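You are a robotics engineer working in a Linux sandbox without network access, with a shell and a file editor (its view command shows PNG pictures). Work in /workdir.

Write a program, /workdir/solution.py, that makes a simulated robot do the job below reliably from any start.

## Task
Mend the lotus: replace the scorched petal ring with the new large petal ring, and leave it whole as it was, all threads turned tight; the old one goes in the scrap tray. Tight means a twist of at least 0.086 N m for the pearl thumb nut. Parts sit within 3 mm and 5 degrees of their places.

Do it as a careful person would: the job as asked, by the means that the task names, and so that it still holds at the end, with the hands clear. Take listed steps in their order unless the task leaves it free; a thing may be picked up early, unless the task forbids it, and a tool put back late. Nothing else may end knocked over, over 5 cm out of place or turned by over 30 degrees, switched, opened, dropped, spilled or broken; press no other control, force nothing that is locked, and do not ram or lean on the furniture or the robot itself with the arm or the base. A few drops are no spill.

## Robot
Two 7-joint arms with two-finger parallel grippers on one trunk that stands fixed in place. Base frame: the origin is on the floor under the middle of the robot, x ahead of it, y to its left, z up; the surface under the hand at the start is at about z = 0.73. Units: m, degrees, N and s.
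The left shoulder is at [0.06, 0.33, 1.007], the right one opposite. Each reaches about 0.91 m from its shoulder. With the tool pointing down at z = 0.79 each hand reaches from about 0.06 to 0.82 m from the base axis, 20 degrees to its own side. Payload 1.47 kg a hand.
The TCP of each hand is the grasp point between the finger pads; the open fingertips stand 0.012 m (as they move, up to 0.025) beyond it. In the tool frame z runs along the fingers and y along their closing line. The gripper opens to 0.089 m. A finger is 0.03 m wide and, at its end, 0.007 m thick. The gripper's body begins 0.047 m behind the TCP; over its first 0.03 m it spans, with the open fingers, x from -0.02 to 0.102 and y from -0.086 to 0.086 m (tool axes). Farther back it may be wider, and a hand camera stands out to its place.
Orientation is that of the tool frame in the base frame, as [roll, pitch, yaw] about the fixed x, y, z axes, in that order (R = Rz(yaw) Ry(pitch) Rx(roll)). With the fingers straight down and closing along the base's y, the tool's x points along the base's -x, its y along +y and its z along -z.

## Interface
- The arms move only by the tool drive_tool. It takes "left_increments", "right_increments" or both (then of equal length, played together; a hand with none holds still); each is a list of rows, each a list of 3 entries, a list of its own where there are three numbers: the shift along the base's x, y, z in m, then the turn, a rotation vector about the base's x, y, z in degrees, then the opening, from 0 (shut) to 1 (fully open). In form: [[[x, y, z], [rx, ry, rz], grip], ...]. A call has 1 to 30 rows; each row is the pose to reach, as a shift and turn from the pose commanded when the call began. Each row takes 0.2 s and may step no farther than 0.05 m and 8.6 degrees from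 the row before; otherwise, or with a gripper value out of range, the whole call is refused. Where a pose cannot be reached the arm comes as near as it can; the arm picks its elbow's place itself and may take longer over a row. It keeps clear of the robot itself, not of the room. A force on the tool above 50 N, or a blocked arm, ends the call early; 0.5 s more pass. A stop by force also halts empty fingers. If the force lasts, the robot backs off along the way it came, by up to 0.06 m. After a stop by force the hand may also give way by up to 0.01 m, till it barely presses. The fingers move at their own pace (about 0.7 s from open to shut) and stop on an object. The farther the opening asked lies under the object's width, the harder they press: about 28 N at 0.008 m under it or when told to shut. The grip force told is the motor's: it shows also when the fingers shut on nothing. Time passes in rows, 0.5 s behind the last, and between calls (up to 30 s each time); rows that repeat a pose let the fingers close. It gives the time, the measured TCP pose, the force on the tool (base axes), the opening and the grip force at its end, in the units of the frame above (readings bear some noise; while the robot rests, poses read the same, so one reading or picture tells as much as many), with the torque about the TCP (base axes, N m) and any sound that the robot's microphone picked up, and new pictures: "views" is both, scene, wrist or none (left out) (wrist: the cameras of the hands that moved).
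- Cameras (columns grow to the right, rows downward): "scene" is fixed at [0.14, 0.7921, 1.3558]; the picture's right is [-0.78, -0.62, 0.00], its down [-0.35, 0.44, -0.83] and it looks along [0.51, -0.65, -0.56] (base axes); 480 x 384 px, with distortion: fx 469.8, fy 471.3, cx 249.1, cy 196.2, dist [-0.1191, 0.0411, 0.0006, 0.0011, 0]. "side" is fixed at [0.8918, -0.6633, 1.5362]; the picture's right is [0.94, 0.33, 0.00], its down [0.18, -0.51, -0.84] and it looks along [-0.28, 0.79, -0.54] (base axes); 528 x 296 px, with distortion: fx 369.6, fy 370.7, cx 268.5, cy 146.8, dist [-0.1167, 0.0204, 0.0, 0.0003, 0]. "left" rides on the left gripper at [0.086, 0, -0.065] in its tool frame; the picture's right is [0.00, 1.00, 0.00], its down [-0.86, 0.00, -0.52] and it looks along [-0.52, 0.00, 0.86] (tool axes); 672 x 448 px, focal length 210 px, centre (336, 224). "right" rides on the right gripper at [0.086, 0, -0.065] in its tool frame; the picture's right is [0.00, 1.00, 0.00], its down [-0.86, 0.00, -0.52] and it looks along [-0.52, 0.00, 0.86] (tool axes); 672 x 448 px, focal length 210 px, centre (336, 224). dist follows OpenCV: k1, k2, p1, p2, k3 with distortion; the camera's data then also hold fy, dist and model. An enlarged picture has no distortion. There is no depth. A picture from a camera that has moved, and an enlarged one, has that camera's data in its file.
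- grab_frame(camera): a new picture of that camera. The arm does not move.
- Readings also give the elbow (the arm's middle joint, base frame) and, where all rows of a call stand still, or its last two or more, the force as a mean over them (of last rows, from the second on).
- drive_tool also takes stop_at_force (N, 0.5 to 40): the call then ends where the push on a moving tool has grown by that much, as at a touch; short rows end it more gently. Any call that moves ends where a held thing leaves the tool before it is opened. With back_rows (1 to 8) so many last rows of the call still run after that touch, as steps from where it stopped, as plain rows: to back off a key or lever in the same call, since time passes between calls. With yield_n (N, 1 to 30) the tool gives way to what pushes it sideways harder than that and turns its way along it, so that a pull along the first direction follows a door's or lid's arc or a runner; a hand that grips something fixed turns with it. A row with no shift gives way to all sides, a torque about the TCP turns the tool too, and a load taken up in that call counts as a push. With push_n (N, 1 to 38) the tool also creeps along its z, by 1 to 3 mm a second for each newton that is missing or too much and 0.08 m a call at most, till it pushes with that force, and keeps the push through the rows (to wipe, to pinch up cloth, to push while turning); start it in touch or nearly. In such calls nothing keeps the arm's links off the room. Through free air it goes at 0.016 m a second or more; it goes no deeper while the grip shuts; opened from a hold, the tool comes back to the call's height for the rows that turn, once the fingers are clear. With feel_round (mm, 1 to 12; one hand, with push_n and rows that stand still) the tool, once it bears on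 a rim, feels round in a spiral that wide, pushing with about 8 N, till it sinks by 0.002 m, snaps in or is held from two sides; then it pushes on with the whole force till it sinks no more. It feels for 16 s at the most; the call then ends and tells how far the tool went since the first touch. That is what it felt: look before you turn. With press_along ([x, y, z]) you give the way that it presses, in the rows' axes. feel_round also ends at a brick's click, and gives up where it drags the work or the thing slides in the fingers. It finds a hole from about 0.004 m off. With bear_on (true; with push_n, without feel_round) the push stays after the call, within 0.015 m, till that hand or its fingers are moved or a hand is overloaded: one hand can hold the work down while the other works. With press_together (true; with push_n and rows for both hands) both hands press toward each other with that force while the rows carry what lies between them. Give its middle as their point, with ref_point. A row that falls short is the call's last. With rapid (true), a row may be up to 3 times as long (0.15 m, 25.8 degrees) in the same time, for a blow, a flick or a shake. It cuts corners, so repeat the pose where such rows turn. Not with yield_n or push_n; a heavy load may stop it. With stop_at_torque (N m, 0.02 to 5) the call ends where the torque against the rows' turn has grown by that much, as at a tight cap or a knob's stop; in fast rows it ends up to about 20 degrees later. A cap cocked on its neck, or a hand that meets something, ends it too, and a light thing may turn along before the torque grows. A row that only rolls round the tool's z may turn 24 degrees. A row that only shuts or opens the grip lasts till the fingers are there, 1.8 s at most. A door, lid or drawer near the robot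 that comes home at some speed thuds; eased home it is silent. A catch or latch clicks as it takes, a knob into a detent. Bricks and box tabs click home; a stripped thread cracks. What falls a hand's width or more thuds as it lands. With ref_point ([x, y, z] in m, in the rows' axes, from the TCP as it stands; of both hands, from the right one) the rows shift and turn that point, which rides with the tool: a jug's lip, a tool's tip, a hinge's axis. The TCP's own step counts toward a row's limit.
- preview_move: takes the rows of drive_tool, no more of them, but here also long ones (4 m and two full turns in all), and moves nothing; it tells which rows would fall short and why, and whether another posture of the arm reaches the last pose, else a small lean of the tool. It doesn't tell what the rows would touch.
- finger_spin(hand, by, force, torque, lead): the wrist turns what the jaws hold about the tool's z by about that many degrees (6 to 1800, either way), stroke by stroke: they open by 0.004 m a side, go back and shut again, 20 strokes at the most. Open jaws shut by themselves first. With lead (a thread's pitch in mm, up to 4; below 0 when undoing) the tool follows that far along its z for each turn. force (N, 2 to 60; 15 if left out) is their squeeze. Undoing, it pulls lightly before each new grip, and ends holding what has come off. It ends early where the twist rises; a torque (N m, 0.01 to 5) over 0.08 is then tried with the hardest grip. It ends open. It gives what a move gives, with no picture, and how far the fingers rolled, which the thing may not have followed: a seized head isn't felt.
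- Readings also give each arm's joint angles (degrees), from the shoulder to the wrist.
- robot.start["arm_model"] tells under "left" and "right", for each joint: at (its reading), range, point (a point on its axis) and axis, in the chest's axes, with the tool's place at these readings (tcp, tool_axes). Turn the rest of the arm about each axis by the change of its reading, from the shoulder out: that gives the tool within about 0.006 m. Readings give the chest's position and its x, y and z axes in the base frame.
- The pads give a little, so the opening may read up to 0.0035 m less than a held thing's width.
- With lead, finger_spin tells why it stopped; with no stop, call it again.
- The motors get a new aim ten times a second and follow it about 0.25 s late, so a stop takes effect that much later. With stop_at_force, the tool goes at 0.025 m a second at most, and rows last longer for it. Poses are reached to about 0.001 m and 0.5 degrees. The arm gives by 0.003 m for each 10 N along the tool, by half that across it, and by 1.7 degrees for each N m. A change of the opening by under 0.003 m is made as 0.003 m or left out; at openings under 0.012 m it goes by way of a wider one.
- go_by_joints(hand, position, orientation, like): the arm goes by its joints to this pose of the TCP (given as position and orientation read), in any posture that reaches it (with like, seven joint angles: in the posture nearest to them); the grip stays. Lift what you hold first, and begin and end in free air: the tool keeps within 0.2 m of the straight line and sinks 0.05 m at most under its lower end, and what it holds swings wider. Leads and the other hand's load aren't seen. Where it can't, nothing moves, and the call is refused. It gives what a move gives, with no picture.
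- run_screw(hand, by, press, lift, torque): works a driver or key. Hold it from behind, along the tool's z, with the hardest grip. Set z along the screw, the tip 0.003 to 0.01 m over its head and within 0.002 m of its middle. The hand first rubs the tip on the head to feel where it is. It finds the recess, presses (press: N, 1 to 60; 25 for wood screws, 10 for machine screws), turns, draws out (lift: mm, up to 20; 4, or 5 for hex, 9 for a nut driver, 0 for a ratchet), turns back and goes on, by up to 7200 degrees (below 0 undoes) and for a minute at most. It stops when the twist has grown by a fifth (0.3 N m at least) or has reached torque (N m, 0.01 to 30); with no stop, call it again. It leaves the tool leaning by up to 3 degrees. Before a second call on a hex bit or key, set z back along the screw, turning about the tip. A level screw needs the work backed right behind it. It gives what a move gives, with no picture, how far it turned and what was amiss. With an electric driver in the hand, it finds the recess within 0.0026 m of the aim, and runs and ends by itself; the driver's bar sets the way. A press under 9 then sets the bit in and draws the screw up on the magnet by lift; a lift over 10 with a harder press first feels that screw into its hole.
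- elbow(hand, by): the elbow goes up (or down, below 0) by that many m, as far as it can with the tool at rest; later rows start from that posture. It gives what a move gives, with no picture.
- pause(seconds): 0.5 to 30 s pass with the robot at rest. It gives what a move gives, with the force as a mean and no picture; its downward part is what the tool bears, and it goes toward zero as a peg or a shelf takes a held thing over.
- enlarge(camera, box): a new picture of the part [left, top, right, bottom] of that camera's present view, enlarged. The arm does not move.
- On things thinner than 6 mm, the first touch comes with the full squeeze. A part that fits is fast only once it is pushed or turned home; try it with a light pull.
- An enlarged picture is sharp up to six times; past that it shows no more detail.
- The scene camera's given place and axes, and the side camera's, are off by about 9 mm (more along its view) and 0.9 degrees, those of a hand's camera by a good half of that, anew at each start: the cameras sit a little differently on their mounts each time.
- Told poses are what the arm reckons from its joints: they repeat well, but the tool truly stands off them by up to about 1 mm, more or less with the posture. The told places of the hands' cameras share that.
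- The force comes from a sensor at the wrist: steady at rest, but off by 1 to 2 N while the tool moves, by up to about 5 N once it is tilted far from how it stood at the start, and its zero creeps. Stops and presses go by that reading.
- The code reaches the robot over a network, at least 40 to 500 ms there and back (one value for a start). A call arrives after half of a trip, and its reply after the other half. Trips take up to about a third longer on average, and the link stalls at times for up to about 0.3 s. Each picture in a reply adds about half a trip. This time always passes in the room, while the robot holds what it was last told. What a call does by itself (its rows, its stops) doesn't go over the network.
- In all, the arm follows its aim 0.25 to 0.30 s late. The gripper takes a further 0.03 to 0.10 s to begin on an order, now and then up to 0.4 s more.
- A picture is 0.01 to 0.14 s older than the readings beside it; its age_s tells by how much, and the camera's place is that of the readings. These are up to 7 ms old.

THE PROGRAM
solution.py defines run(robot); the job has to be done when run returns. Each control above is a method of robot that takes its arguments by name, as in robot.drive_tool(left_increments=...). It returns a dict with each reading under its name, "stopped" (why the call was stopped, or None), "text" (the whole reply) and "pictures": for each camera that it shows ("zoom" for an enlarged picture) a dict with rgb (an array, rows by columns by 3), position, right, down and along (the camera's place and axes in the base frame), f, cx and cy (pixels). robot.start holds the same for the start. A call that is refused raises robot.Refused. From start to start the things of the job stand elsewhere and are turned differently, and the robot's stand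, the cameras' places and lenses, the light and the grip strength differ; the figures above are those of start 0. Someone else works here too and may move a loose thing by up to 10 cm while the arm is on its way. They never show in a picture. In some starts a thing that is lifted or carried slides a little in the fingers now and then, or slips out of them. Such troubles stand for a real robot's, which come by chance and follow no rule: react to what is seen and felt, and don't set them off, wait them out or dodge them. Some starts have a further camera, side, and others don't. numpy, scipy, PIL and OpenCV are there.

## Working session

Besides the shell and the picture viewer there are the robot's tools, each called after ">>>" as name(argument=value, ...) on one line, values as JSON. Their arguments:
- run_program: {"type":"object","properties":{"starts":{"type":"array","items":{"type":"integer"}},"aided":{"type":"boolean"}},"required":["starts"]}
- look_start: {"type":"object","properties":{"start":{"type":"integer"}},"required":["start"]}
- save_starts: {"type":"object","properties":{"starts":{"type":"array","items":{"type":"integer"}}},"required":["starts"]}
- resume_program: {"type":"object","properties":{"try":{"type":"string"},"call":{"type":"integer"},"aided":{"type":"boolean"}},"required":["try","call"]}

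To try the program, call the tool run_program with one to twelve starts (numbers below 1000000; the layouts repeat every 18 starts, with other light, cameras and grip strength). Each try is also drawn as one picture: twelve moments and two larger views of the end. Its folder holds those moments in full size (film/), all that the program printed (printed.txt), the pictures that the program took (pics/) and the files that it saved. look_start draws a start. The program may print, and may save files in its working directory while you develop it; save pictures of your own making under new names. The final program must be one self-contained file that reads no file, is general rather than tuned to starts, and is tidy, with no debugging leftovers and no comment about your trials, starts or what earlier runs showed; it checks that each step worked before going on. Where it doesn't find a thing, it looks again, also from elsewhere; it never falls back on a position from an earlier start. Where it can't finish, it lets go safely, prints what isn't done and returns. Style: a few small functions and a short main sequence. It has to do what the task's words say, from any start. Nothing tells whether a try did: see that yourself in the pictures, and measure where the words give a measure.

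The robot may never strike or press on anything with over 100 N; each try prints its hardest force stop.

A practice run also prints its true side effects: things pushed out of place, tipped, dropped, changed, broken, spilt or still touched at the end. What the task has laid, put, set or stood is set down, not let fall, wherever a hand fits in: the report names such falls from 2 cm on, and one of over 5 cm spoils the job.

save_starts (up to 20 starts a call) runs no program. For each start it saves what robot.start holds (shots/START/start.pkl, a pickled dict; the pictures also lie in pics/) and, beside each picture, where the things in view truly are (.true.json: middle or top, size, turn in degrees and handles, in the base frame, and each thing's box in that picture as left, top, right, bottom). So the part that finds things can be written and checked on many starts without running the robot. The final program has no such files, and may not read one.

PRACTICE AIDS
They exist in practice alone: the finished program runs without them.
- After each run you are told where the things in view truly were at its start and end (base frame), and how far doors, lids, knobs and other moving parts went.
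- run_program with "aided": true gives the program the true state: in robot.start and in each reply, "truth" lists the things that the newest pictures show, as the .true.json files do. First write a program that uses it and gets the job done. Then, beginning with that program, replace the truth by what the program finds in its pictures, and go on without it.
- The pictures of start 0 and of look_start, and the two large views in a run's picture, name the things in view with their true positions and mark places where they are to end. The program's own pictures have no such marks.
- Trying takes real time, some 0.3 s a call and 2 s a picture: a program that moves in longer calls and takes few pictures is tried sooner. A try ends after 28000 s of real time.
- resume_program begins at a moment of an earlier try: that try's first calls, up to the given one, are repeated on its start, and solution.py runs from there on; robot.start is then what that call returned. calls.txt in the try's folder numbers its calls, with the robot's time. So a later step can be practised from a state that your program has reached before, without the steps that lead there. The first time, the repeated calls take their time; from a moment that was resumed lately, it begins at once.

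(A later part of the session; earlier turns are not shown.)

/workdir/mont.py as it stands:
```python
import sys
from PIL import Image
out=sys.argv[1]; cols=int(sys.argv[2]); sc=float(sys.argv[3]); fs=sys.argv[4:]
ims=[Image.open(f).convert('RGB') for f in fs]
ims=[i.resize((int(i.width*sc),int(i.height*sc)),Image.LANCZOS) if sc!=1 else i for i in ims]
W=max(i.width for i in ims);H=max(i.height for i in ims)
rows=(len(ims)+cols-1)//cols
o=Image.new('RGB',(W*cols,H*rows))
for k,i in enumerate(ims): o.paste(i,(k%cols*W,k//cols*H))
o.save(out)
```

```bash
cd /workdir; for s in 0 5 7; do echo "=== $s"; sed -n '/^step/d;/^  tw/d;/^turn/d;/^back/d;p' runs/006_start$s/printed.txt | sed -e 's/j=\[[^]]*\]//' -e 's/: the force on the tool changed.*//' | awk '/^ccw/{exit} {print}' | grep -v -E "^   in.*[0-9]$|^grip" | cut -c1-200 | tail -n +4; done
```

```text
=== 0
    pearl thumb nut [0.468, 0.239, 0.749] 88.0 0 [0.738, 0.76]
put t=134.2 [0.4683 0.2403 0.7568] [179.9 0.2 -157.6] [0.0 -0.1 0.5] [0.04 0.01 0.0] 0.0187 28.1  STOP row 6 
    pearl thumb nut [0.468, 0.24, 0.741] 88.0 0 [0.73, 0.752]
pod (2, [-0.1, -0.3, 0.7], 0.1) t=145.5 [0.5979 0.1797 0.8585] [179.6 -0.1 -157.5] [0.1 -0.3 0.0] [0.05 0.02 -0.01] 0.0308 0.1 
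    jade seed pod [0.398, 0.24, 0.746] -89.0 1 [0.737, 0.755]
put t=154.4 [0.3985 0.2398 0.7665] [-179.9 0.0 -157.5] [0.1 -0.2 0.1] [0.05 0.02 0.0] 0.02 27.8  STOP row 6 
    jade seed pod [0.398, 0.24, 0.739] -89.0 0 [0.73, 0.748]
crown (2, [-0.2, -0.3, 0.8], 0.42) t=165.1 [0.5978 0.1797 0.8502] [-180.0 -0.1 -157.5] [0.3 -0.5 0.0] [0.09 0.05 -0.01] 0.0412 0.0 
    gilt stamen crown [0.468, 0.3, 0.746] -67.0 1 [0.737, 0.756]
put t=174.4 [0.4689 0.2999 0.7671] [179.9 -0.1 -157.6] [0.4 -0.3 0.0] [0.07 0.07 0.0] 0.0292 27.7  STOP row 6 
    gilt stamen crown [0.469, 0.3, 0.739] -67.0 0 [0.73, 0.748]
small (2, [0.4, -0.2, -0.1], 0.3) t=185.0 [0.5984 0.1798 0.8398] [179.8 -0.2 -157.6] [0.1 -0.4 0.0] [0.07 0.02 -0.01] 0.0481 0.1 
    small petal ring [0.398, 0.3, 0.746] -90.0 1 [0.736, 0.756]
put t=194.5 [0.3988 0.2999 0.7671] [179.9 -0.1 -157.6] [0.2 -0.3 0.1] [0.07 0.03 0.01] 0.0353 21.9  STOP row 6 
    small petal ring [0.399, 0.3, 0.739] -90.0 0 [0.73, 0.749]
silver (2, [-0.3, 0.3, -0.6], 0.24) t=206.9 [0.5977 0.1803 0.8295] [-180.0 0.3 -134.8] [0.2 -0.3 -0.1] [0.04 0.02 -0.01] 0.0572 0.0 
    silver petal ring [0.468, 0.36, 0.748] -67.0 0 [0.738, 0.757]
put t=216.4 [0.4688 0.3601 0.7647] [180.0 0.0 -135.0] [0.3 -0.4 0.5] [0.07 0.05 0.0] 0.0448 21.7  STOP row 6 
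    silver petal ring [0.468, 0.36, 0.739] -67.0 0 [0.73, 0.749]
scorched (2, [-0.4, -0.1, -0.4], 0.58) t=228.0 [0.5976 0.1799 0.816] [-179.6 -0.2 -157.3] [0.3 -0.2 0.0] [0.05 0.05 -0.01] 0.0668 0.0 
    scorched petal ring [0.398, 0.361, 0.747] -90.0 1 [0.737, 0.757]
put t=238.6 [0.3987 0.3594 0.7603] [-180.0 0.0 -157.2] [0.2 -0.3 0.1] [0.06 0.03 0.0] 0.0544 22.4  STOP row 6 
    scorched petal ring [0.399, 0.36, 0.739] -90.0 0 [0.73, 0.749]
scorched (2, [-0.7, 0.3, -0.2], 0.3)
hover (1, [0.0, 0.2, -0.2], 0.0) t=255.3 [0.6 0.1802 0.8832] [180.0 0.0 -157.5] [0.4 -0.6 -0.2] [0.1 0.06 0.01] 0.0544 21.6
    scorched petal ring [0.6, 0.181, 0.863] -89.0 0 [0.853, 0.872]
   in t=261.0 [0.6009 0.1792 0.8762] [-180.0 0.0 -157.3] [0.4 -0.5 -0.2] [0.08 0.06 0.01] 0.0544 21.7 STOP row 4 
seat t=268.9 [0.5983 0.18 0.8424] [-179.9 0.1 -157.3] [3.0 -2.3 -1.4] [0.06 -0.04 0.0] 0.0544 22.5 STOP row 12 
    scorched petal ring [0.599, 0.18, 0.823] -89.0 7 [0.809, 0.836]
silver (2, [0.6, -0.1, -0.3], 0.25)
hover (2, [-0.3, -0.7, -0.1], 0.57) t=286.3 [0.5977 0.1793 0.888] [179.8 0.1 -134.9] [0.4 -0.8 0.0] [0.12 0.05 0.01] 0.0373 0.1
    silver petal ring [0.499, 0.436, 0.739] -10.0 0 [0.73, 0.749]
seat t=296.1 [0.5976 0.18 0.8288] [179.9 0.1 -134.9] [0.2 -0.7 0.5] [0.13 0.05 0.0] 0.0373 0.0 STOP row 12 
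    silver petal ring [0.499, 0.436, 0.739] -10.0 0 [0.73, 0.749]
small (2, [-0.2, 0.2, -0.3], 0.14)
hover (2, [0.5, 0.8, 0.1], 0.1) t=315.1 [0.597 0.1808 0.889] [-180.0 0.0 -157.5] [0.5 -0.6 -0.4] [0.11 0.07 -0.01] 0.0353 21.4
    small petal ring [0.596, 0.181, 0.862] -89.0 0 [0.852, 0.871]
seat t=322.6 [0.5967 0.1794 0.8702] [-179.7 0.5 -157.4] [4.0 -1.4 -0.5] [0.09 -0.09 -0.01] 0.0353 22.1 STOP row 3 
    small petal ring [0.597, 0.18, 0.843] -89.0 6 [0.831, 0.855]
crown (2, [0.6, -0.6, 0.4], 0.1)
hover (2, [-0.3, 0.1, -0.8], 0.42) t=339.3 [0.5977 0.1811 0.8886] [179.9 -0.3 -157.4] [0.3 -0.6 -0.2] [0.09 0.04 -0.01] 0.0292 24.7
    gilt stamen crown [0.598, 0.181, 0.861] -67.0 1 [0.851, 0.87]
seat t=346.7 [0.598 0.1808 0.8751] [-179.5 -0.2 -157.5] [0.6 -3.7 -0.1] [0.03 0.03 0.0] 0.0292 25.6 STOP row 3 
    gilt stamen crown [0.598, 0.181, 0.847] -67.0 2 [0.837, 0.857]
pod (2, [0.0, 0.2, -0.3], 0.14)
hover (2, [0.5, -0.4, 0.6], 0.22) t=365.7 [0.5995 0.1796 0.8894] [-179.8 -0.2 -157.5] [0.4 -0.9 -0.2] [0.14 0.06 -0.01] 0.02 28.3
    jade seed pod [0.599, 0.18, 0.862] -89.0 0 [0.853, 0.871]
seat t=373.9 [0.5985 0.1799 0.8586] [179.9 0.1 -157.5] [-0.3 -1.4 -0.4] [0.15 0.03 -0.01] 0.02 27.8 STOP row 5 
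    jade seed pod [0.598, 0.18, 0.832] -86.0 4 [0.822, 0.841]
nut (0, [0.0, 0.0, 0.2], 0.17)
hover (2, [-0.1, 0.3, -0.4], 0.33) t=388.0 [0.5979 0.1803 0.8804] [-179.8 0.0 -157.6] [-0.2 -0.8 -0.4] [0.14 -0.02 -0.01] 0.0187 22.2
    pearl thumb nut [0.598, 0.18, 0.865] 88.0 0 [0.854, 0.876]
seat t=390.1 [0.5988 0.1797 0.8726] [-179.8 0.0 -157.6] [-0.3 -0.8 0.0] [0.12 -0.02 -0.01] 0.0184 20.6 STOP row 4 
    pearl thumb nut [0.598, 0.18, 0.857] 94.0 0 [0.846, 0.868]
=== 5
 -1.344e+02]
 -1.344e+02]
(2, [1.1, 0.3, 0.3], 0.0) t=33.5 [0.6491 0.0803 0.8681] [-180.0 0.0 -157.5] [-0.1 0.1 0.0] [-0.02 -0.02 0.0] 0.04 0.0 
    pearl thumb nut [0.518, 0.14, 0.75] 88.0 1 [0.739, 0.761]
put t=118.8 [0.5179 0.1399 0.7565] [-180.0 -0.1 -157.4] [0.0 0.3 0.4] [-0.03 0.01 0.0] 0.0188 27.8  STOP row 6 
    pearl thumb nut [0.517, 0.14, 0.741] 88.0 0 [0.73, 0.752]
pod (2, [-0.5, -0.3, -0.7], 0.2) t=128.1 [0.6475 0.0797 0.8571] [180.0 0.3 -157.9] [0.1 0.5 0.0] [-0.07 0.01 0.0] 0.0308 0.0 
    jade seed pod [0.448, 0.141, 0.748] -89.0 1 [0.739, 0.757]
put t=138.6 [0.4479 0.1405 0.7653] [180.0 -0.2 -157.3] [-0.2 0.0 0.3] [0.0 -0.02 0.0] 0.0199 27.8  STOP row 6 
    jade seed pod [0.448, 0.14, 0.739] -89.0 0 [0.73, 0.748]
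crown (2, [1.3, 0.0, -0.3], 0.46) t=148.3 [0.6493 0.08 0.8491] [179.9 -0.4 -157.8] [-0.2 -0.1 0.1] [0.0 -0.03 0.0] 0.0412 0.1 
    gilt stamen crown [0.518, 0.2, 0.747] -67.0 0 [0.738, 0.756]
put t=156.5 [0.519 0.1997 0.7661] [179.9 0.1 -157.3] [-0.1 -0.2 0.0] [0.02 -0.01 0.0] 0.0291 28.2  STOP row 6 
    gilt stamen crown [0.519, 0.2, 0.739] -67.0 0 [0.73, 0.748]
small (2, [-0.2, -0.4, -0.4], 0.36) t=166.9 [0.6478 0.0796 0.8395] [-179.7 0.0 -157.3] [0.0 0.2 0.0] [-0.03 0.0 0.0] 0.0479 0.1 
    small petal ring [0.448, 0.2, 0.748] -90.0 0 [0.738, 0.757]
put t=176.5 [0.4488 0.1991 0.7657] [179.9 -0.1 -157.7] [0.1 0.1 0.1] [-0.03 0.02 0.01] 0.0353 22.2  STOP row 6 
    small petal ring [0.449, 0.199, 0.739] -90.0 0 [0.73, 0.749]
silver (2, [0.4, -0.3, 0.6], 0.36) t=187.1 [0.6484 0.0797 0.8307] [-179.8 0.2 -135.1] [0.0 0.1 0.3] [-0.03 -0.01 0.01] 0.0571 0.1 
    silver petal ring [0.518, 0.26, 0.746] -67.0 0 [0.737, 0.756]
put t=196.3 [0.5173 0.26 0.7653] [-179.9 -0.1 -135.1] [-0.4 0.1 0.4] [0.0 -0.04 0.0] 0.0448 22.3  STOP row 6 
    silver petal ring [0.517, 0.26, 0.739] -67.0 0 [0.73, 0.749]
scorched (2, [0.3, 1.1, -0.1], 0.44) t=206.1 [0.6483 0.0811 0.8163] [-179.8 0.2 -157.4] [-0.4 0.0 0.1] [0.0 -0.06 0.0] 0.0655 0.0 
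    scorched petal ring [0.447, 0.259, 0.748] -90.0 1 [0.738, 0.758]
put t=216.7 [0.4471 0.2601 0.7605] [179.7 0.3 -157.3] [-0.2 -0.1 0.1] [0.0 -0.03 0.0] 0.0543 24.3  STOP row 6 
    scorched petal ring [0.447, 0.26, 0.739] -90.0 0 [0.73, 0.749]
scorched (2, [0.4, -0.2, 0.8], 0.35)
hover (2, [-0.8, 0.2, 0.3], 0.36) t=232.9 [0.6492 0.0802 0.8837] [-179.8 0.1 -157.7] [-0.2 0.1 0.2] [-0.03 -0.04 0.01] 0.0543 27.4
    scorched petal ring [0.649, 0.08, 0.862] -90.0 1 [0.852, 0.872]
   in t=236.7 [0.6494 0.0796 0.8776] [-179.8 0.0 -157.7] [-0.4 0.5 0.5] [-0.04 0.02 0.01] 0.0543 27.8 STOP row 2 
seat t=245.4 [0.6479 0.0802 0.8173] [-179.8 0.1 -157.2] [-0.5 0.2 0.5] [-0.01 -0.06 0.0] 0.0543 27.5 STOP row 18 
    scorched petal ring [0.648, 0.08, 0.796] -89.0 0 [0.786, 0.805]
silver (2, [0.0, -0.2, 0.3], 0.24)
hover (2, [0.4, -0.1, 0.0], 0.37) t=261.7 [0.6484 0.0799 0.8881] [179.9 -0.2 -134.8] [-0.3 0.2 -0.4] [-0.04 -0.04 0.0] 0.0448 21.8
    silver petal ring [0.648, 0.08, 0.862] -67.0 0 [0.853, 0.872]
seat t=270.5 [0.6483 0.0803 0.8305] [179.9 -0.2 -134.8] [-0.5 0.2 0.7] [-0.03 -0.04 0.01] 0.0448 21.7 STOP row 12 
    silver petal ring [0.648, 0.08, 0.805] -67.0 0 [0.795, 0.814]
small (2, [0.0, -0.4, -0.5], 0.17)
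hover (2, [-0.5, -0.2, 0.2], 0.1) t=287.7 [0.646 0.0798 0.8891] [180.0 0.0 -157.4] [-0.4 -0.2 -0.1] [0.0 -0.05 0.01] 0.0353 21.3
    small petal ring [0.646, 0.08, 0.864] -91.0 0 [0.854, 0.873]
seat t=294.4 [0.6468 0.0796 0.8723] [-179.8 0.3 -157.4] [0.6 -0.1 -0.3] [-0.02 -0.04 -0.01] 0.0353 22.1 STOP row 3 
    small petal ring [0.647, 0.08, 0.847] -91.0 1 [0.837, 0.856]
crown (2, [0.3, 0.3, -0.4], 0.54)
hover (2, [-0.2, 0.0, 0.2], 0.22) t=310.3 [0.6478 0.081 0.8896] [-180.0 0.3 -157.6] [-0.4 0.2 0.0] [-0.04 -0.05 0.0] 0.0291 27.3
    gilt stamen crown [0.648, 0.081, 0.863] -67.0 0 [0.854, 0.872]
seat t=318.4 [0.6481 0.0804 0.8485] [-180.0 0.3 -157.6] [0.4 -0.8 0.5] [-0.04 -0.01 0.01] 0.0291 27.5 STOP row 8 
    gilt stamen crown [0.648, 0.08, 0.822] -66.0 0 [0.813, 0.831]
pod (2, [0.2, -0.4, 0.0], 0.14)
hover (2, [-0.7, 0.4, -0.4], 0.22) t=334.6 [0.6483 0.0804 0.8884] [179.9 0.3 -157.5] [0.0 0.2 -0.3] [-0.04 0.01 0.01] 0.012 0.1
    jade seed pod [0.523, 0.196, 0.739] -88.0 0 [0.73, 0.748]
seat t=341.9 [0.6483 0.0802 0.8569] [179.9 0.3 -157.5] [-0.3 0.4 0.5] [-0.09 -0.04 0.0] 0.012 0.2 STOP row 5 
    jade seed pod [0.523, 0.196, 0.739] -88.0 0 [0.73, 0.748]
nut (2, [-0.7, -0.2, 0.0], 0.2)
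hover (2, [0.5, -0.2, 0.4], 0.42) t=357.4 [0.6485 0.0798 0.8812] [-179.8 0.2 -157.5] [-0.3 0.2 -0.7] [-0.05 -0.05 0.0] 0.0188 27.9
    pearl thumb nut [0.649, 0.08, 0.865] 88.0 0 [0.855, 0.876]
seat t=359.2 [0.6475 0.0796 0.8716] [-179.8 0.2 -157.5] [3.4 -2.2 -3.0] [-0.06 0.02 0.0] 0.0188 27.8 STOP row 4 
    pearl thumb nut [0.648, 0.08, 0.857] 92.0 0 [0.846, 0.868]
=== 7
    pearl thumb nut [0.418, 0.189, 0.75] 86.0 0 [0.739, 0.761]
put t=124.7 [0.4179 0.1899 0.7567] [-180.0 0.0 -157.5] [0.0 0.0 -0.2] [-0.01 0.0 0.0] 0.0187 27.6  STOP row 7 
    pearl thumb nut [0.417, 0.19, 0.741] 86.0 0 [0.73, 0.752]
pod (2, [0.2, 0.7, -0.5], 0.0) t=134.9 [0.5482 0.1307 0.8573] [-180.0 0.0 -157.5] [-0.1 0.1 -0.3] [-0.01 -0.01 0.01] 0.0308 0.0 
    jade seed pod [0.348, 0.19, 0.748] -89.0 1 [0.739, 0.757]
put t=144.1 [0.3489 0.1899 0.7653] [-180.0 0.0 -157.5] [-1.5 0.1 3.8] [0.06 0.05 0.01] 0.02 27.8  STOP row 6 
    jade seed pod [0.348, 0.19, 0.739] -89.0 0 [0.73, 0.748]
crown (2, [0.3, 1.3, -0.0], 0.14) t=154.5 [0.5483 0.1313 0.8494] [-179.9 0.1 -157.5] [-0.1 -0.1 0.1] [0.02 -0.01 0.0] 0.0412 0.1 
    gilt stamen crown [0.418, 0.25, 0.747] -67.0 4 [0.737, 0.757]
put t=162.9 [0.4179 0.2498 0.7671] [180.0 -0.1 -157.5] [0.3 0.3 0.0] [-0.04 0.06 0.01] 0.0292 27.5  STOP row 6 
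    gilt stamen crown [0.418, 0.25, 0.739] -67.0 0 [0.73, 0.748]
small (2, [-0.3, 0.1, -0.0], 0.4) t=173.1 [0.5477 0.1301 0.8399] [179.8 0.5 -157.5] [0.3 0.0 0.2] [0.0 0.05 0.01] 0.0481 0.0 
    small petal ring [0.348, 0.25, 0.748] -90.0 0 [0.738, 0.758]
put t=182.8 [0.3485 0.25 0.7659] [179.8 0.0 -157.5] [-1.2 0.3 2.8] [0.02 0.03 0.0] 0.0353 27.2  STOP row 6 
    small petal ring [0.348, 0.25, 0.739] -90.0 0 [0.73, 0.749]
silver (2, [-0.3, 0.3, -0.0], 0.2) t=193.5 [0.5477 0.1303 0.8301] [-179.9 0.0 -135.0] [-0.4 -0.1 0.2] [0.01 -0.04 0.0] 0.0572 0.0 
    silver petal ring [0.419, 0.311, 0.748] -67.0 0 [0.738, 0.757]
put t=202.9 [0.4183 0.3099 0.7655] [180.0 0.3 -135.0] [-0.2 -0.1 -0.2] [0.01 -0.01 0.01] 0.0448 27.0  STOP row 6 
    silver petal ring [0.419, 0.31, 0.739] -67.0 0 [0.73, 0.749]
scorched (2, [0.3, 0.0, -0.2], 0.22) t=213.7 [0.5483 0.13 0.8162] [179.9 0.0 -157.3] [0.2 -0.1 0.3] [0.01 0.04 0.01] 0.0664 0.1 
    scorched petal ring [0.347, 0.311, 0.747] -89.0 0 [0.737, 0.757]
put t=224.6 [0.3482 0.3096 0.7602] [-179.9 0.2 -157.4] [0.0 0.2 0.1] [-0.03 0.03 0.01] 0.0544 27.1  STOP row 6 
    scorched petal ring [0.348, 0.31, 0.739] -89.0 0 [0.73, 0.749]
scorched (2, [-0.3, 0.2, 0.4], 0.22)
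hover (2, [-0.2, 0.0, 0.2], 0.1) t=242.9 [0.5498 0.13 0.8836] [-180.0 0.0 -157.6] [-0.3 0.0 -0.3] [0.0 -0.03 0.01] 0.0544 27.2
    scorched petal ring [0.55, 0.13, 0.862] -89.0 1 [0.852, 0.872]
   in t=247.0 [0.5497 0.1299 0.8772] [-180.0 0.0 -157.6] [-0.9 -0.1 0.2] [0.04 -0.04 0.01] 0.0544 28.0 STOP row 2 
seat t=256.2 [0.5482 0.1298 0.8169] [180.0 0.0 -157.6] [-0.1 -0.3 0.1] [0.04 -0.01 0.0] 0.0544 27.7 STOP row 18 
    scorched petal ring [0.548, 0.13, 0.796] -89.0 0 [0.786, 0.805]
silver (2, [0.0, 0.4, -0.1], 0.32)
hover (2, [-0.1, -0.7, 0.1], 0.3) t=273.6 [0.5479 0.1293 0.8882] [179.6 -0.2 -134.9] [-0.1 -0.1 0.1] [0.02 0.0 0.0] 0.0448 27.1
    silver petal ring [0.548, 0.13, 0.862] -67.0 0 [0.853, 0.872]
seat t=283.1 [0.5479 0.1296 0.8307] [179.6 -0.2 -134.9] [-0.6 0.0 0.5] [0.02 -0.03 0.0] 0.0448 27.6 STOP row 12 
    silver petal ring [0.548, 0.13, 0.805] -67.0 0 [0.795, 0.814]
small (2, [-0.3, 0.4, 0.4], 0.3)
hover (2, [0.5, 0.7, -0.6], 0.41) t=300.8 [0.547 0.1307 0.8883] [179.7 -0.3 -157.6] [-0.6 -0.1 0.1] [0.01 -0.07 0.0] 0.0373 27.2
    small petal ring [0.537, 0.127, 0.862] -34.0 0 [0.852, 0.872]
   in t=306.1 [0.5463 0.1298 0.8812] [-179.9 0.2 -157.6] [-0.1 -0.2 -0.1] [0.02 0.0 -0.01] 0.0367 27.0 STOP row 3 
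seat t=312.2 [0.5488 0.1299 0.8823] [-179.8 -0.5 -157.7] [-0.7 0.1 0.0] [0.01 -0.08 -0.01] 0.0364 25.1 STOP row 4 
    small petal ring [0.539, 0.126, 0.856] -39.0 7 [0.843, 0.869]
crown (2, [0.3, 0.8, 0.4], 0.3)
hover (1, [0.2, 0.0, 0.2], 0.28) t=327.0 [0.5482 0.131 0.8896] [-180.0 -0.2 -157.7] [-0.4 -0.3 -0.2] [0.04 -0.04 -0.01] 0.0292 28.3
    gilt stamen crown [0.548, 0.131, 0.861] -67.0 0 [0.852, 0.871]
seat t=334.4 [0.5489 0.1308 0.8689] [-179.6 -0.2 -157.7] [-0.1 0.0 0.5] [0.03 0.01 0.0] 0.0292 27.0 STOP row 4 
    gilt stamen crown [0.548, 0.131, 0.841] -67.0 1 [0.831, 0.85]
pod (2, [0.6, -0.7, -0.6], 0.17)
hover (2, [0.2, -0.1, 0.4], 0.42) t=350.7 [0.5492 0.1299 0.8892] [179.9 0.2 -157.6] [-0.5 -0.1 0.4] [0.01 -0.04 -0.01] 0.02 28.1
    jade seed pod [0.549, 0.13, 0.863] -89.0 0 [0.854, 0.873]
seat t=358.0 [0.549 0.1298 0.8719] [179.9 0.1 -157.6] [-0.6 0.0 -0.1] [0.0 -0.07 -0.01] 0.02 28.4 STOP row 3 
    jade seed pod [0.549, 0.13, 0.846] -89.0 1 [0.837, 0.856]
nut (2, [-0.6, -0.4, 0.2], 0.33)
hover (2, [-0.7, 0.4, -0.1], 0.22) t=373.7 [0.5473 0.1304 0.8807] [-179.9 -0.2 -157.5] [-0.2 -0.3 -0.2] [0.03 0.0 -0.01] 0.0187 27.9
    pearl thumb nut [0.547, 0.13, 0.865] 85.0 0 [0.854, 0.876]
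seat t=375.7 [0.548 0.1298 0.8727] [179.7 -0.3 -157.5] [-1.0 0.0 0.0] [0.02 -0.04 -0.01] 0.0187 27.6 STOP row 4 
    pearl thumb nut [0.548, 0.13, 0.857] 86.0 0 [0.846, 0.868]
```

```bash
cd /workdir; for s in 0 5 7; do echo "=== $s"; grep -m1 -A16 "^grip" runs/006_start$s/printed.txt | cut -c1-110 | tr '\n' ';' | sed 's/  tw//g'; echo; grep -E "^turn" runs/006_start$s/printed.txt | head -8 | cut -c1-120; done; grep -A3 "^ccw" runs/006_start[057]/printed.txt | cut -c1-160; cd runs/006_start3; python3 ../../mont.py ../../v/a.png 3 0.8 hover_small.png seat_small.png seat_pod.png hover_nut.png seat_nut.png seat_silver.png
```

```text
=== 0
grip t=44.8 [0.5973 0.1795 0.8681] [-179.5 -0.2 -157.4] [1.7 -2.9 -0.1] [0.02 0.04 -0.03] 0.0187 27.3; -0.5 -157.9 [-0.04  0.01  0.04]; -0.5 -158.4 [0.   0.03 0.05]; -0.5 -158.9 [0.03 0.08 0.03]; -0.5 -159.5 [0.02 0.07 0.  ]; 0.5 -159.1 [ 0.05  0.04 -0.1 ]; 0.5 -158.6 [-0.02  0.   -0.09]; 0.5 -158.3 [-0.06  0.02 -0.06]; 0.5 -157.6 [-0.04  0.05 -0.09]; 0.5 -157.0 [ 0.03  0.01 -0.09]; 0.5 -156.7 [ 0.02  0.08 -0.06]; 1 -155.6 [ 0.07  0.06 -0.07]; 1 -154.6 [ 0.06  0.06 -0.07]; 1 -153.7 [-0.01  0.06 -0.03]; 2 -151.5 [ 0.05  0.05 -0.07]; 2 -149.7 [ 0.04  0.02 -0.05];turn t=65.5 [0.5976 0.1802 0.8689] [-179.9 0.2 132.9] [1.9 -1.8 -6.3] [-0.05 -0.08 -0.01] 0.0187 26.9;
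turn t=65.5 [0.5976 0.1802 0.8689] [-179.9 0.2 132.9] [1.9 -1.8 -6.3] [-0.05 -0.08 -0.01] 0.0187 26.9
turn t=73.7 [0.5976 0.1799 0.8696] [-179.8 0.2 133.0] [3.1 -1.7 -6.0] [0.02 -0.04 -0.01] 0.0187 27.4
turn t=81.8 [0.5977 0.1798 0.8701] [-179.9 0.3 132.7] [4.9 -3.0 -6.9] [0.0 -0.07 -0.02] 0.0187 28.2
turn t=89.9 [0.5978 0.1794 0.8711] [-179.9 0.1 132.9] [5.4 -3.3 -5.8] [0.01 -0.03 -0.01] 0.0184 27.3
turn t=98.0 [0.598 0.1797 0.8716] [180.0 0.2 132.6] [4.7 -2.9 -3.9] [-0.02 -0.02 0.0] 0.0187 28.3
turn t=106.1 [0.5983 0.1792 0.8723] [-179.8 0.3 133.0] [3.6 -2.9 -4.2] [0.01 -0.07 -0.02] 0.0184 27.6
turn t=114.2 [0.5981 0.1793 0.8728] [179.9 -0.1 132.7] [4.9 -2.3 -5.7] [0.0 -0.16 0.02] 0.0187 27.4
turn t=122.4 [0.5973 0.1806 0.8755] [-179.7 0.2 132.8] [0.2 -0.2 -0.2] [0.04 0.04 -0.01] 0.0187 28.1
=== 5
grip t=35.1 [0.6487 0.0804 0.8678] [-180.0 0.0 -157.5] [-0.1 -0.4 -0.1] [-0.01 0.03 -0.01] 0.0188 27.4; -0.5 -157.9 [-0.05 -0.01  0.06]; -0.5 -158.5 [0.02 0.03 0.04]; -0.5 -159.0 [-0.05 -0.09  0.03]; -0.5 -159.6 [ 0.   -0.02  0.06]; 0.5 -159.2 [ 0.02 -0.15 -0.09]; 0.5 -158.9 [ 0.01 -0.04 -0.06]; 0.5 -158.4 [-0.03 -0.04 -0.07]; 0.5 -157.9 [-0.02 -0.03 -0.05]; 0.5 -157.4 [-0.05  0.01 -0.04]; 0.5 -156.9 [ 0.02 -0.01 -0.09]; 1 -155.9 [-0.06 -0.05 -0.05]; 1 -154.9 [ 0.01  0.   -0.07]; 1 -153.9 [-0.02 -0.07 -0.04]; 2 -151.9 [ 0.   -0.04 -0.03]; 2 -150.0 [-0.09 -0.02 -0.03];turn t=53.8 [0.6485 0.0793 0.8687] [-179.9 0.2 132.7] [3.2 -2.6 -5.7] [-0.1 -0.08 -0.02] 0.0185 27.2;
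turn t=53.8 [0.6485 0.0793 0.8687] [-179.9 0.2 132.7] [3.2 -2.6 -5.7] [-0.1 -0.08 -0.02] 0.0185 27.2
turn t=61.6 [0.6486 0.0791 0.8698] [180.0 0.0 132.5] [3.0 -2.4 -3.8] [-0.15 -0.03 0.01] 0.0188 27.3
turn t=69.5 [0.6482 0.0794 0.8701] [180.0 0.1 132.7] [3.5 -3.2 -5.6] [-0.04 -0.12 -0.02] 0.0188 27.8
turn t=77.3 [0.6482 0.0792 0.8706] [-180.0 0.2 132.6] [3.0 -2.9 -5.9] [-0.04 -0.1 -0.02] 0.0185 26.8
turn t=85.1 [0.6485 0.0789 0.8711] [179.9 0.4 132.6] [5.3 -3.9 -6.1] [-0.1 -0.11 -0.01] 0.0188 27.7
turn t=93.2 [0.6482 0.0794 0.8718] [-179.9 0.2 132.4] [2.9 -2.7 -5.5] [-0.1 -0.1 -0.01] 0.0185 26.9
turn t=101.0 [0.6481 0.0797 0.8726] [180.0 0.2 132.7] [2.7 -2.6 -5.6] [-0.07 -0.12 -0.02] 0.0188 28.0
turn t=108.8 [0.6485 0.0802 0.876] [180.0 0.1 132.5] [0.0 0.2 -0.2] [-0.03 0.0 -0.01] 0.0188 27.7
=== 7
grip t=38.0 [0.5486 0.13 0.8677] [179.8 0.0 -157.5] [-0.7 0.4 0.0] [0.04 0.02 -0.01] 0.0187 27.6; -0.5 -157.9 [-0.04 -0.08  0.07]; -0.5 -158.4 [-0.02 -0.03  0.07]; -0.5 -158.8 [-0.01 -0.04  0.05]; -0.5 -159.4 [0.03 0.05 0.01]; 0.5 -159.0 [-0.07  0.05 -0.03]; 0.5 -158.6 [-0.07 -0.04 -0.03]; 0.5 -158.2 [ 0.04 -0.01 -0.07]; 0.5 -157.7 [ 0.01  0.03 -0.08]; 0.5 -157.2 [-0.03 -0.01 -0.05]; 0.5 -156.6 [-0.02  0.02 -0.06]; 1 -155.7 [ 0.01  0.01 -0.06]; 1 -154.5 [-0.07  0.   -0.05]; 1 -153.6 [-0.01 -0.05 -0.05]; 2 -151.6 [-0.01  0.05 -0.04]; 2 -149.7 [-0.04 -0.04 -0.04];turn t=58.0 [0.5483 0.1295 0.8686] [-179.8 0.1 132.5] [1.6 -3.3 -6.4] [-0.05 -0.04 -0.02] 0.0187 27.4;
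turn t=58.0 [0.5483 0.1295 0.8686] [-179.8 0.1 132.5] [1.6 -3.3 -6.4] [-0.05 -0.04 -0.02] 0.0187 27.4
turn t=66.0 [0.5485 0.1293 0.8693] [-179.9 -0.1 132.9] [4.7 -3.4 -6.8] [-0.08 -0.03 0.01] 0.0187 27.8
turn t=74.0 [0.548 0.1294 0.8699] [-180.0 0.2 132.6] [-2.3 -2.1 -4.5] [0.03 -0.1 -0.01] 0.0187 27.7
turn t=82.0 [0.5482 0.1296 0.87] [-179.8 -0.1 132.6] [-1.4 -2.3 -6.6] [-0.02 -0.06 0.0] 0.0184 27.5
turn t=90.0 [0.5481 0.1296 0.8705] [-179.9 0.1 132.7] [-1.2 -2.0 -7.2] [-0.04 -0.06 0.02] 0.0187 27.9
turn t=98.1 [0.5484 0.1295 0.8721] [-179.8 0.0 132.5] [-1.7 -1.9 -4.6] [0.01 0.0 -0.01] 0.0187 27.1
turn t=106.2 [0.5482 0.1296 0.8721] [-179.8 -0.1 132.6] [-1.4 -2.2 -6.6] [0.01 -0.02 0.01] 0.0187 28.1
turn t=114.2 [0.5486 0.1299 0.8757] [-180.0 0.2 132.6] [0.1 -0.1 -0.3] [0.01 0.03 0.0] 0.0187 27.7
runs/006_start0/printed.txt:ccw t=393.8 [0.5979 0.1796 0.8726] [-179.9 0.0 124.5] [-2.4 -1.2 0.2] [0.14 0.06 -0.12] 0.0187 22.4
runs/006_start0/printed.txt-turn t=397.3 [0.598 0.1796 0.8719] [180.0 0.0 -157.6] [-2.6 -1.6 0.4] [0.12 0.02 0.02] 0.0187 22.3
runs/006_start0/printed.txt-back t=401.9 [0.5983 0.1793 0.8715] [-179.8 0.2 124.6] [-0.6 -1.1 -0.1] [0.16 0.05 0.02] 0.0184 26.6
runs/006_start0/printed.txt-    jade seed pod [0.598, 0.18, 0.822] -85.0 0 [0.813, 0.831]
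--
runs/006_start5/printed.txt:ccw t=362.7 [0.648 0.08 0.8731] [179.9 -0.1 124.3] [0.0 0.3 -0.2] [-0.05 -0.01 0.0] 0.0185 28.2
runs/006_start5/printed.txt-turn t=365.7 [0.6489 0.0803 0.8734] [-179.8 0.0 -157.6] [0.1 0.1 -0.1] [-0.02 0.02 -0.01] 0.0185 27.6
runs/006_start5/printed.txt-back t=369.9 [0.6481 0.0799 0.872] [-179.9 0.0 124.2] [-0.2 0.3 -0.1] [-0.05 -0.03 0.01] 0.0087 0.0 ['heard: thud']
runs/006_start5/printed.txt-    jade seed pod [0.523, 0.196, 0.739] -88.0 0 [0.73, 0.748]
--
runs/006_start7/printed.txt:ccw t=379.4 [0.5479 0.1295 0.8725] [179.7 0.0 124.3] [-2.2 -1.3 0.0] [-0.03 -0.03 -0.04] 0.0187 27.9
runs/006_start7/printed.txt-turn t=382.8 [0.5482 0.13 0.8717] [179.9 0.2 -157.6] [0.3 -0.8 -2.1] [0.04 -0.1 -0.01] 0.0187 27.9
runs/006_start7/printed.txt-back t=387.1 [0.548 0.1293 0.872] [179.8 0.1 124.1] [-1.2 -2.2 -0.2] [-0.04 0.01 0.01] 0.0184 27.5
runs/006_start7/printed.txt-    jade seed pod [0.548, 0.13, 0.828] -81.0 4 [0.818, 0.837]
```

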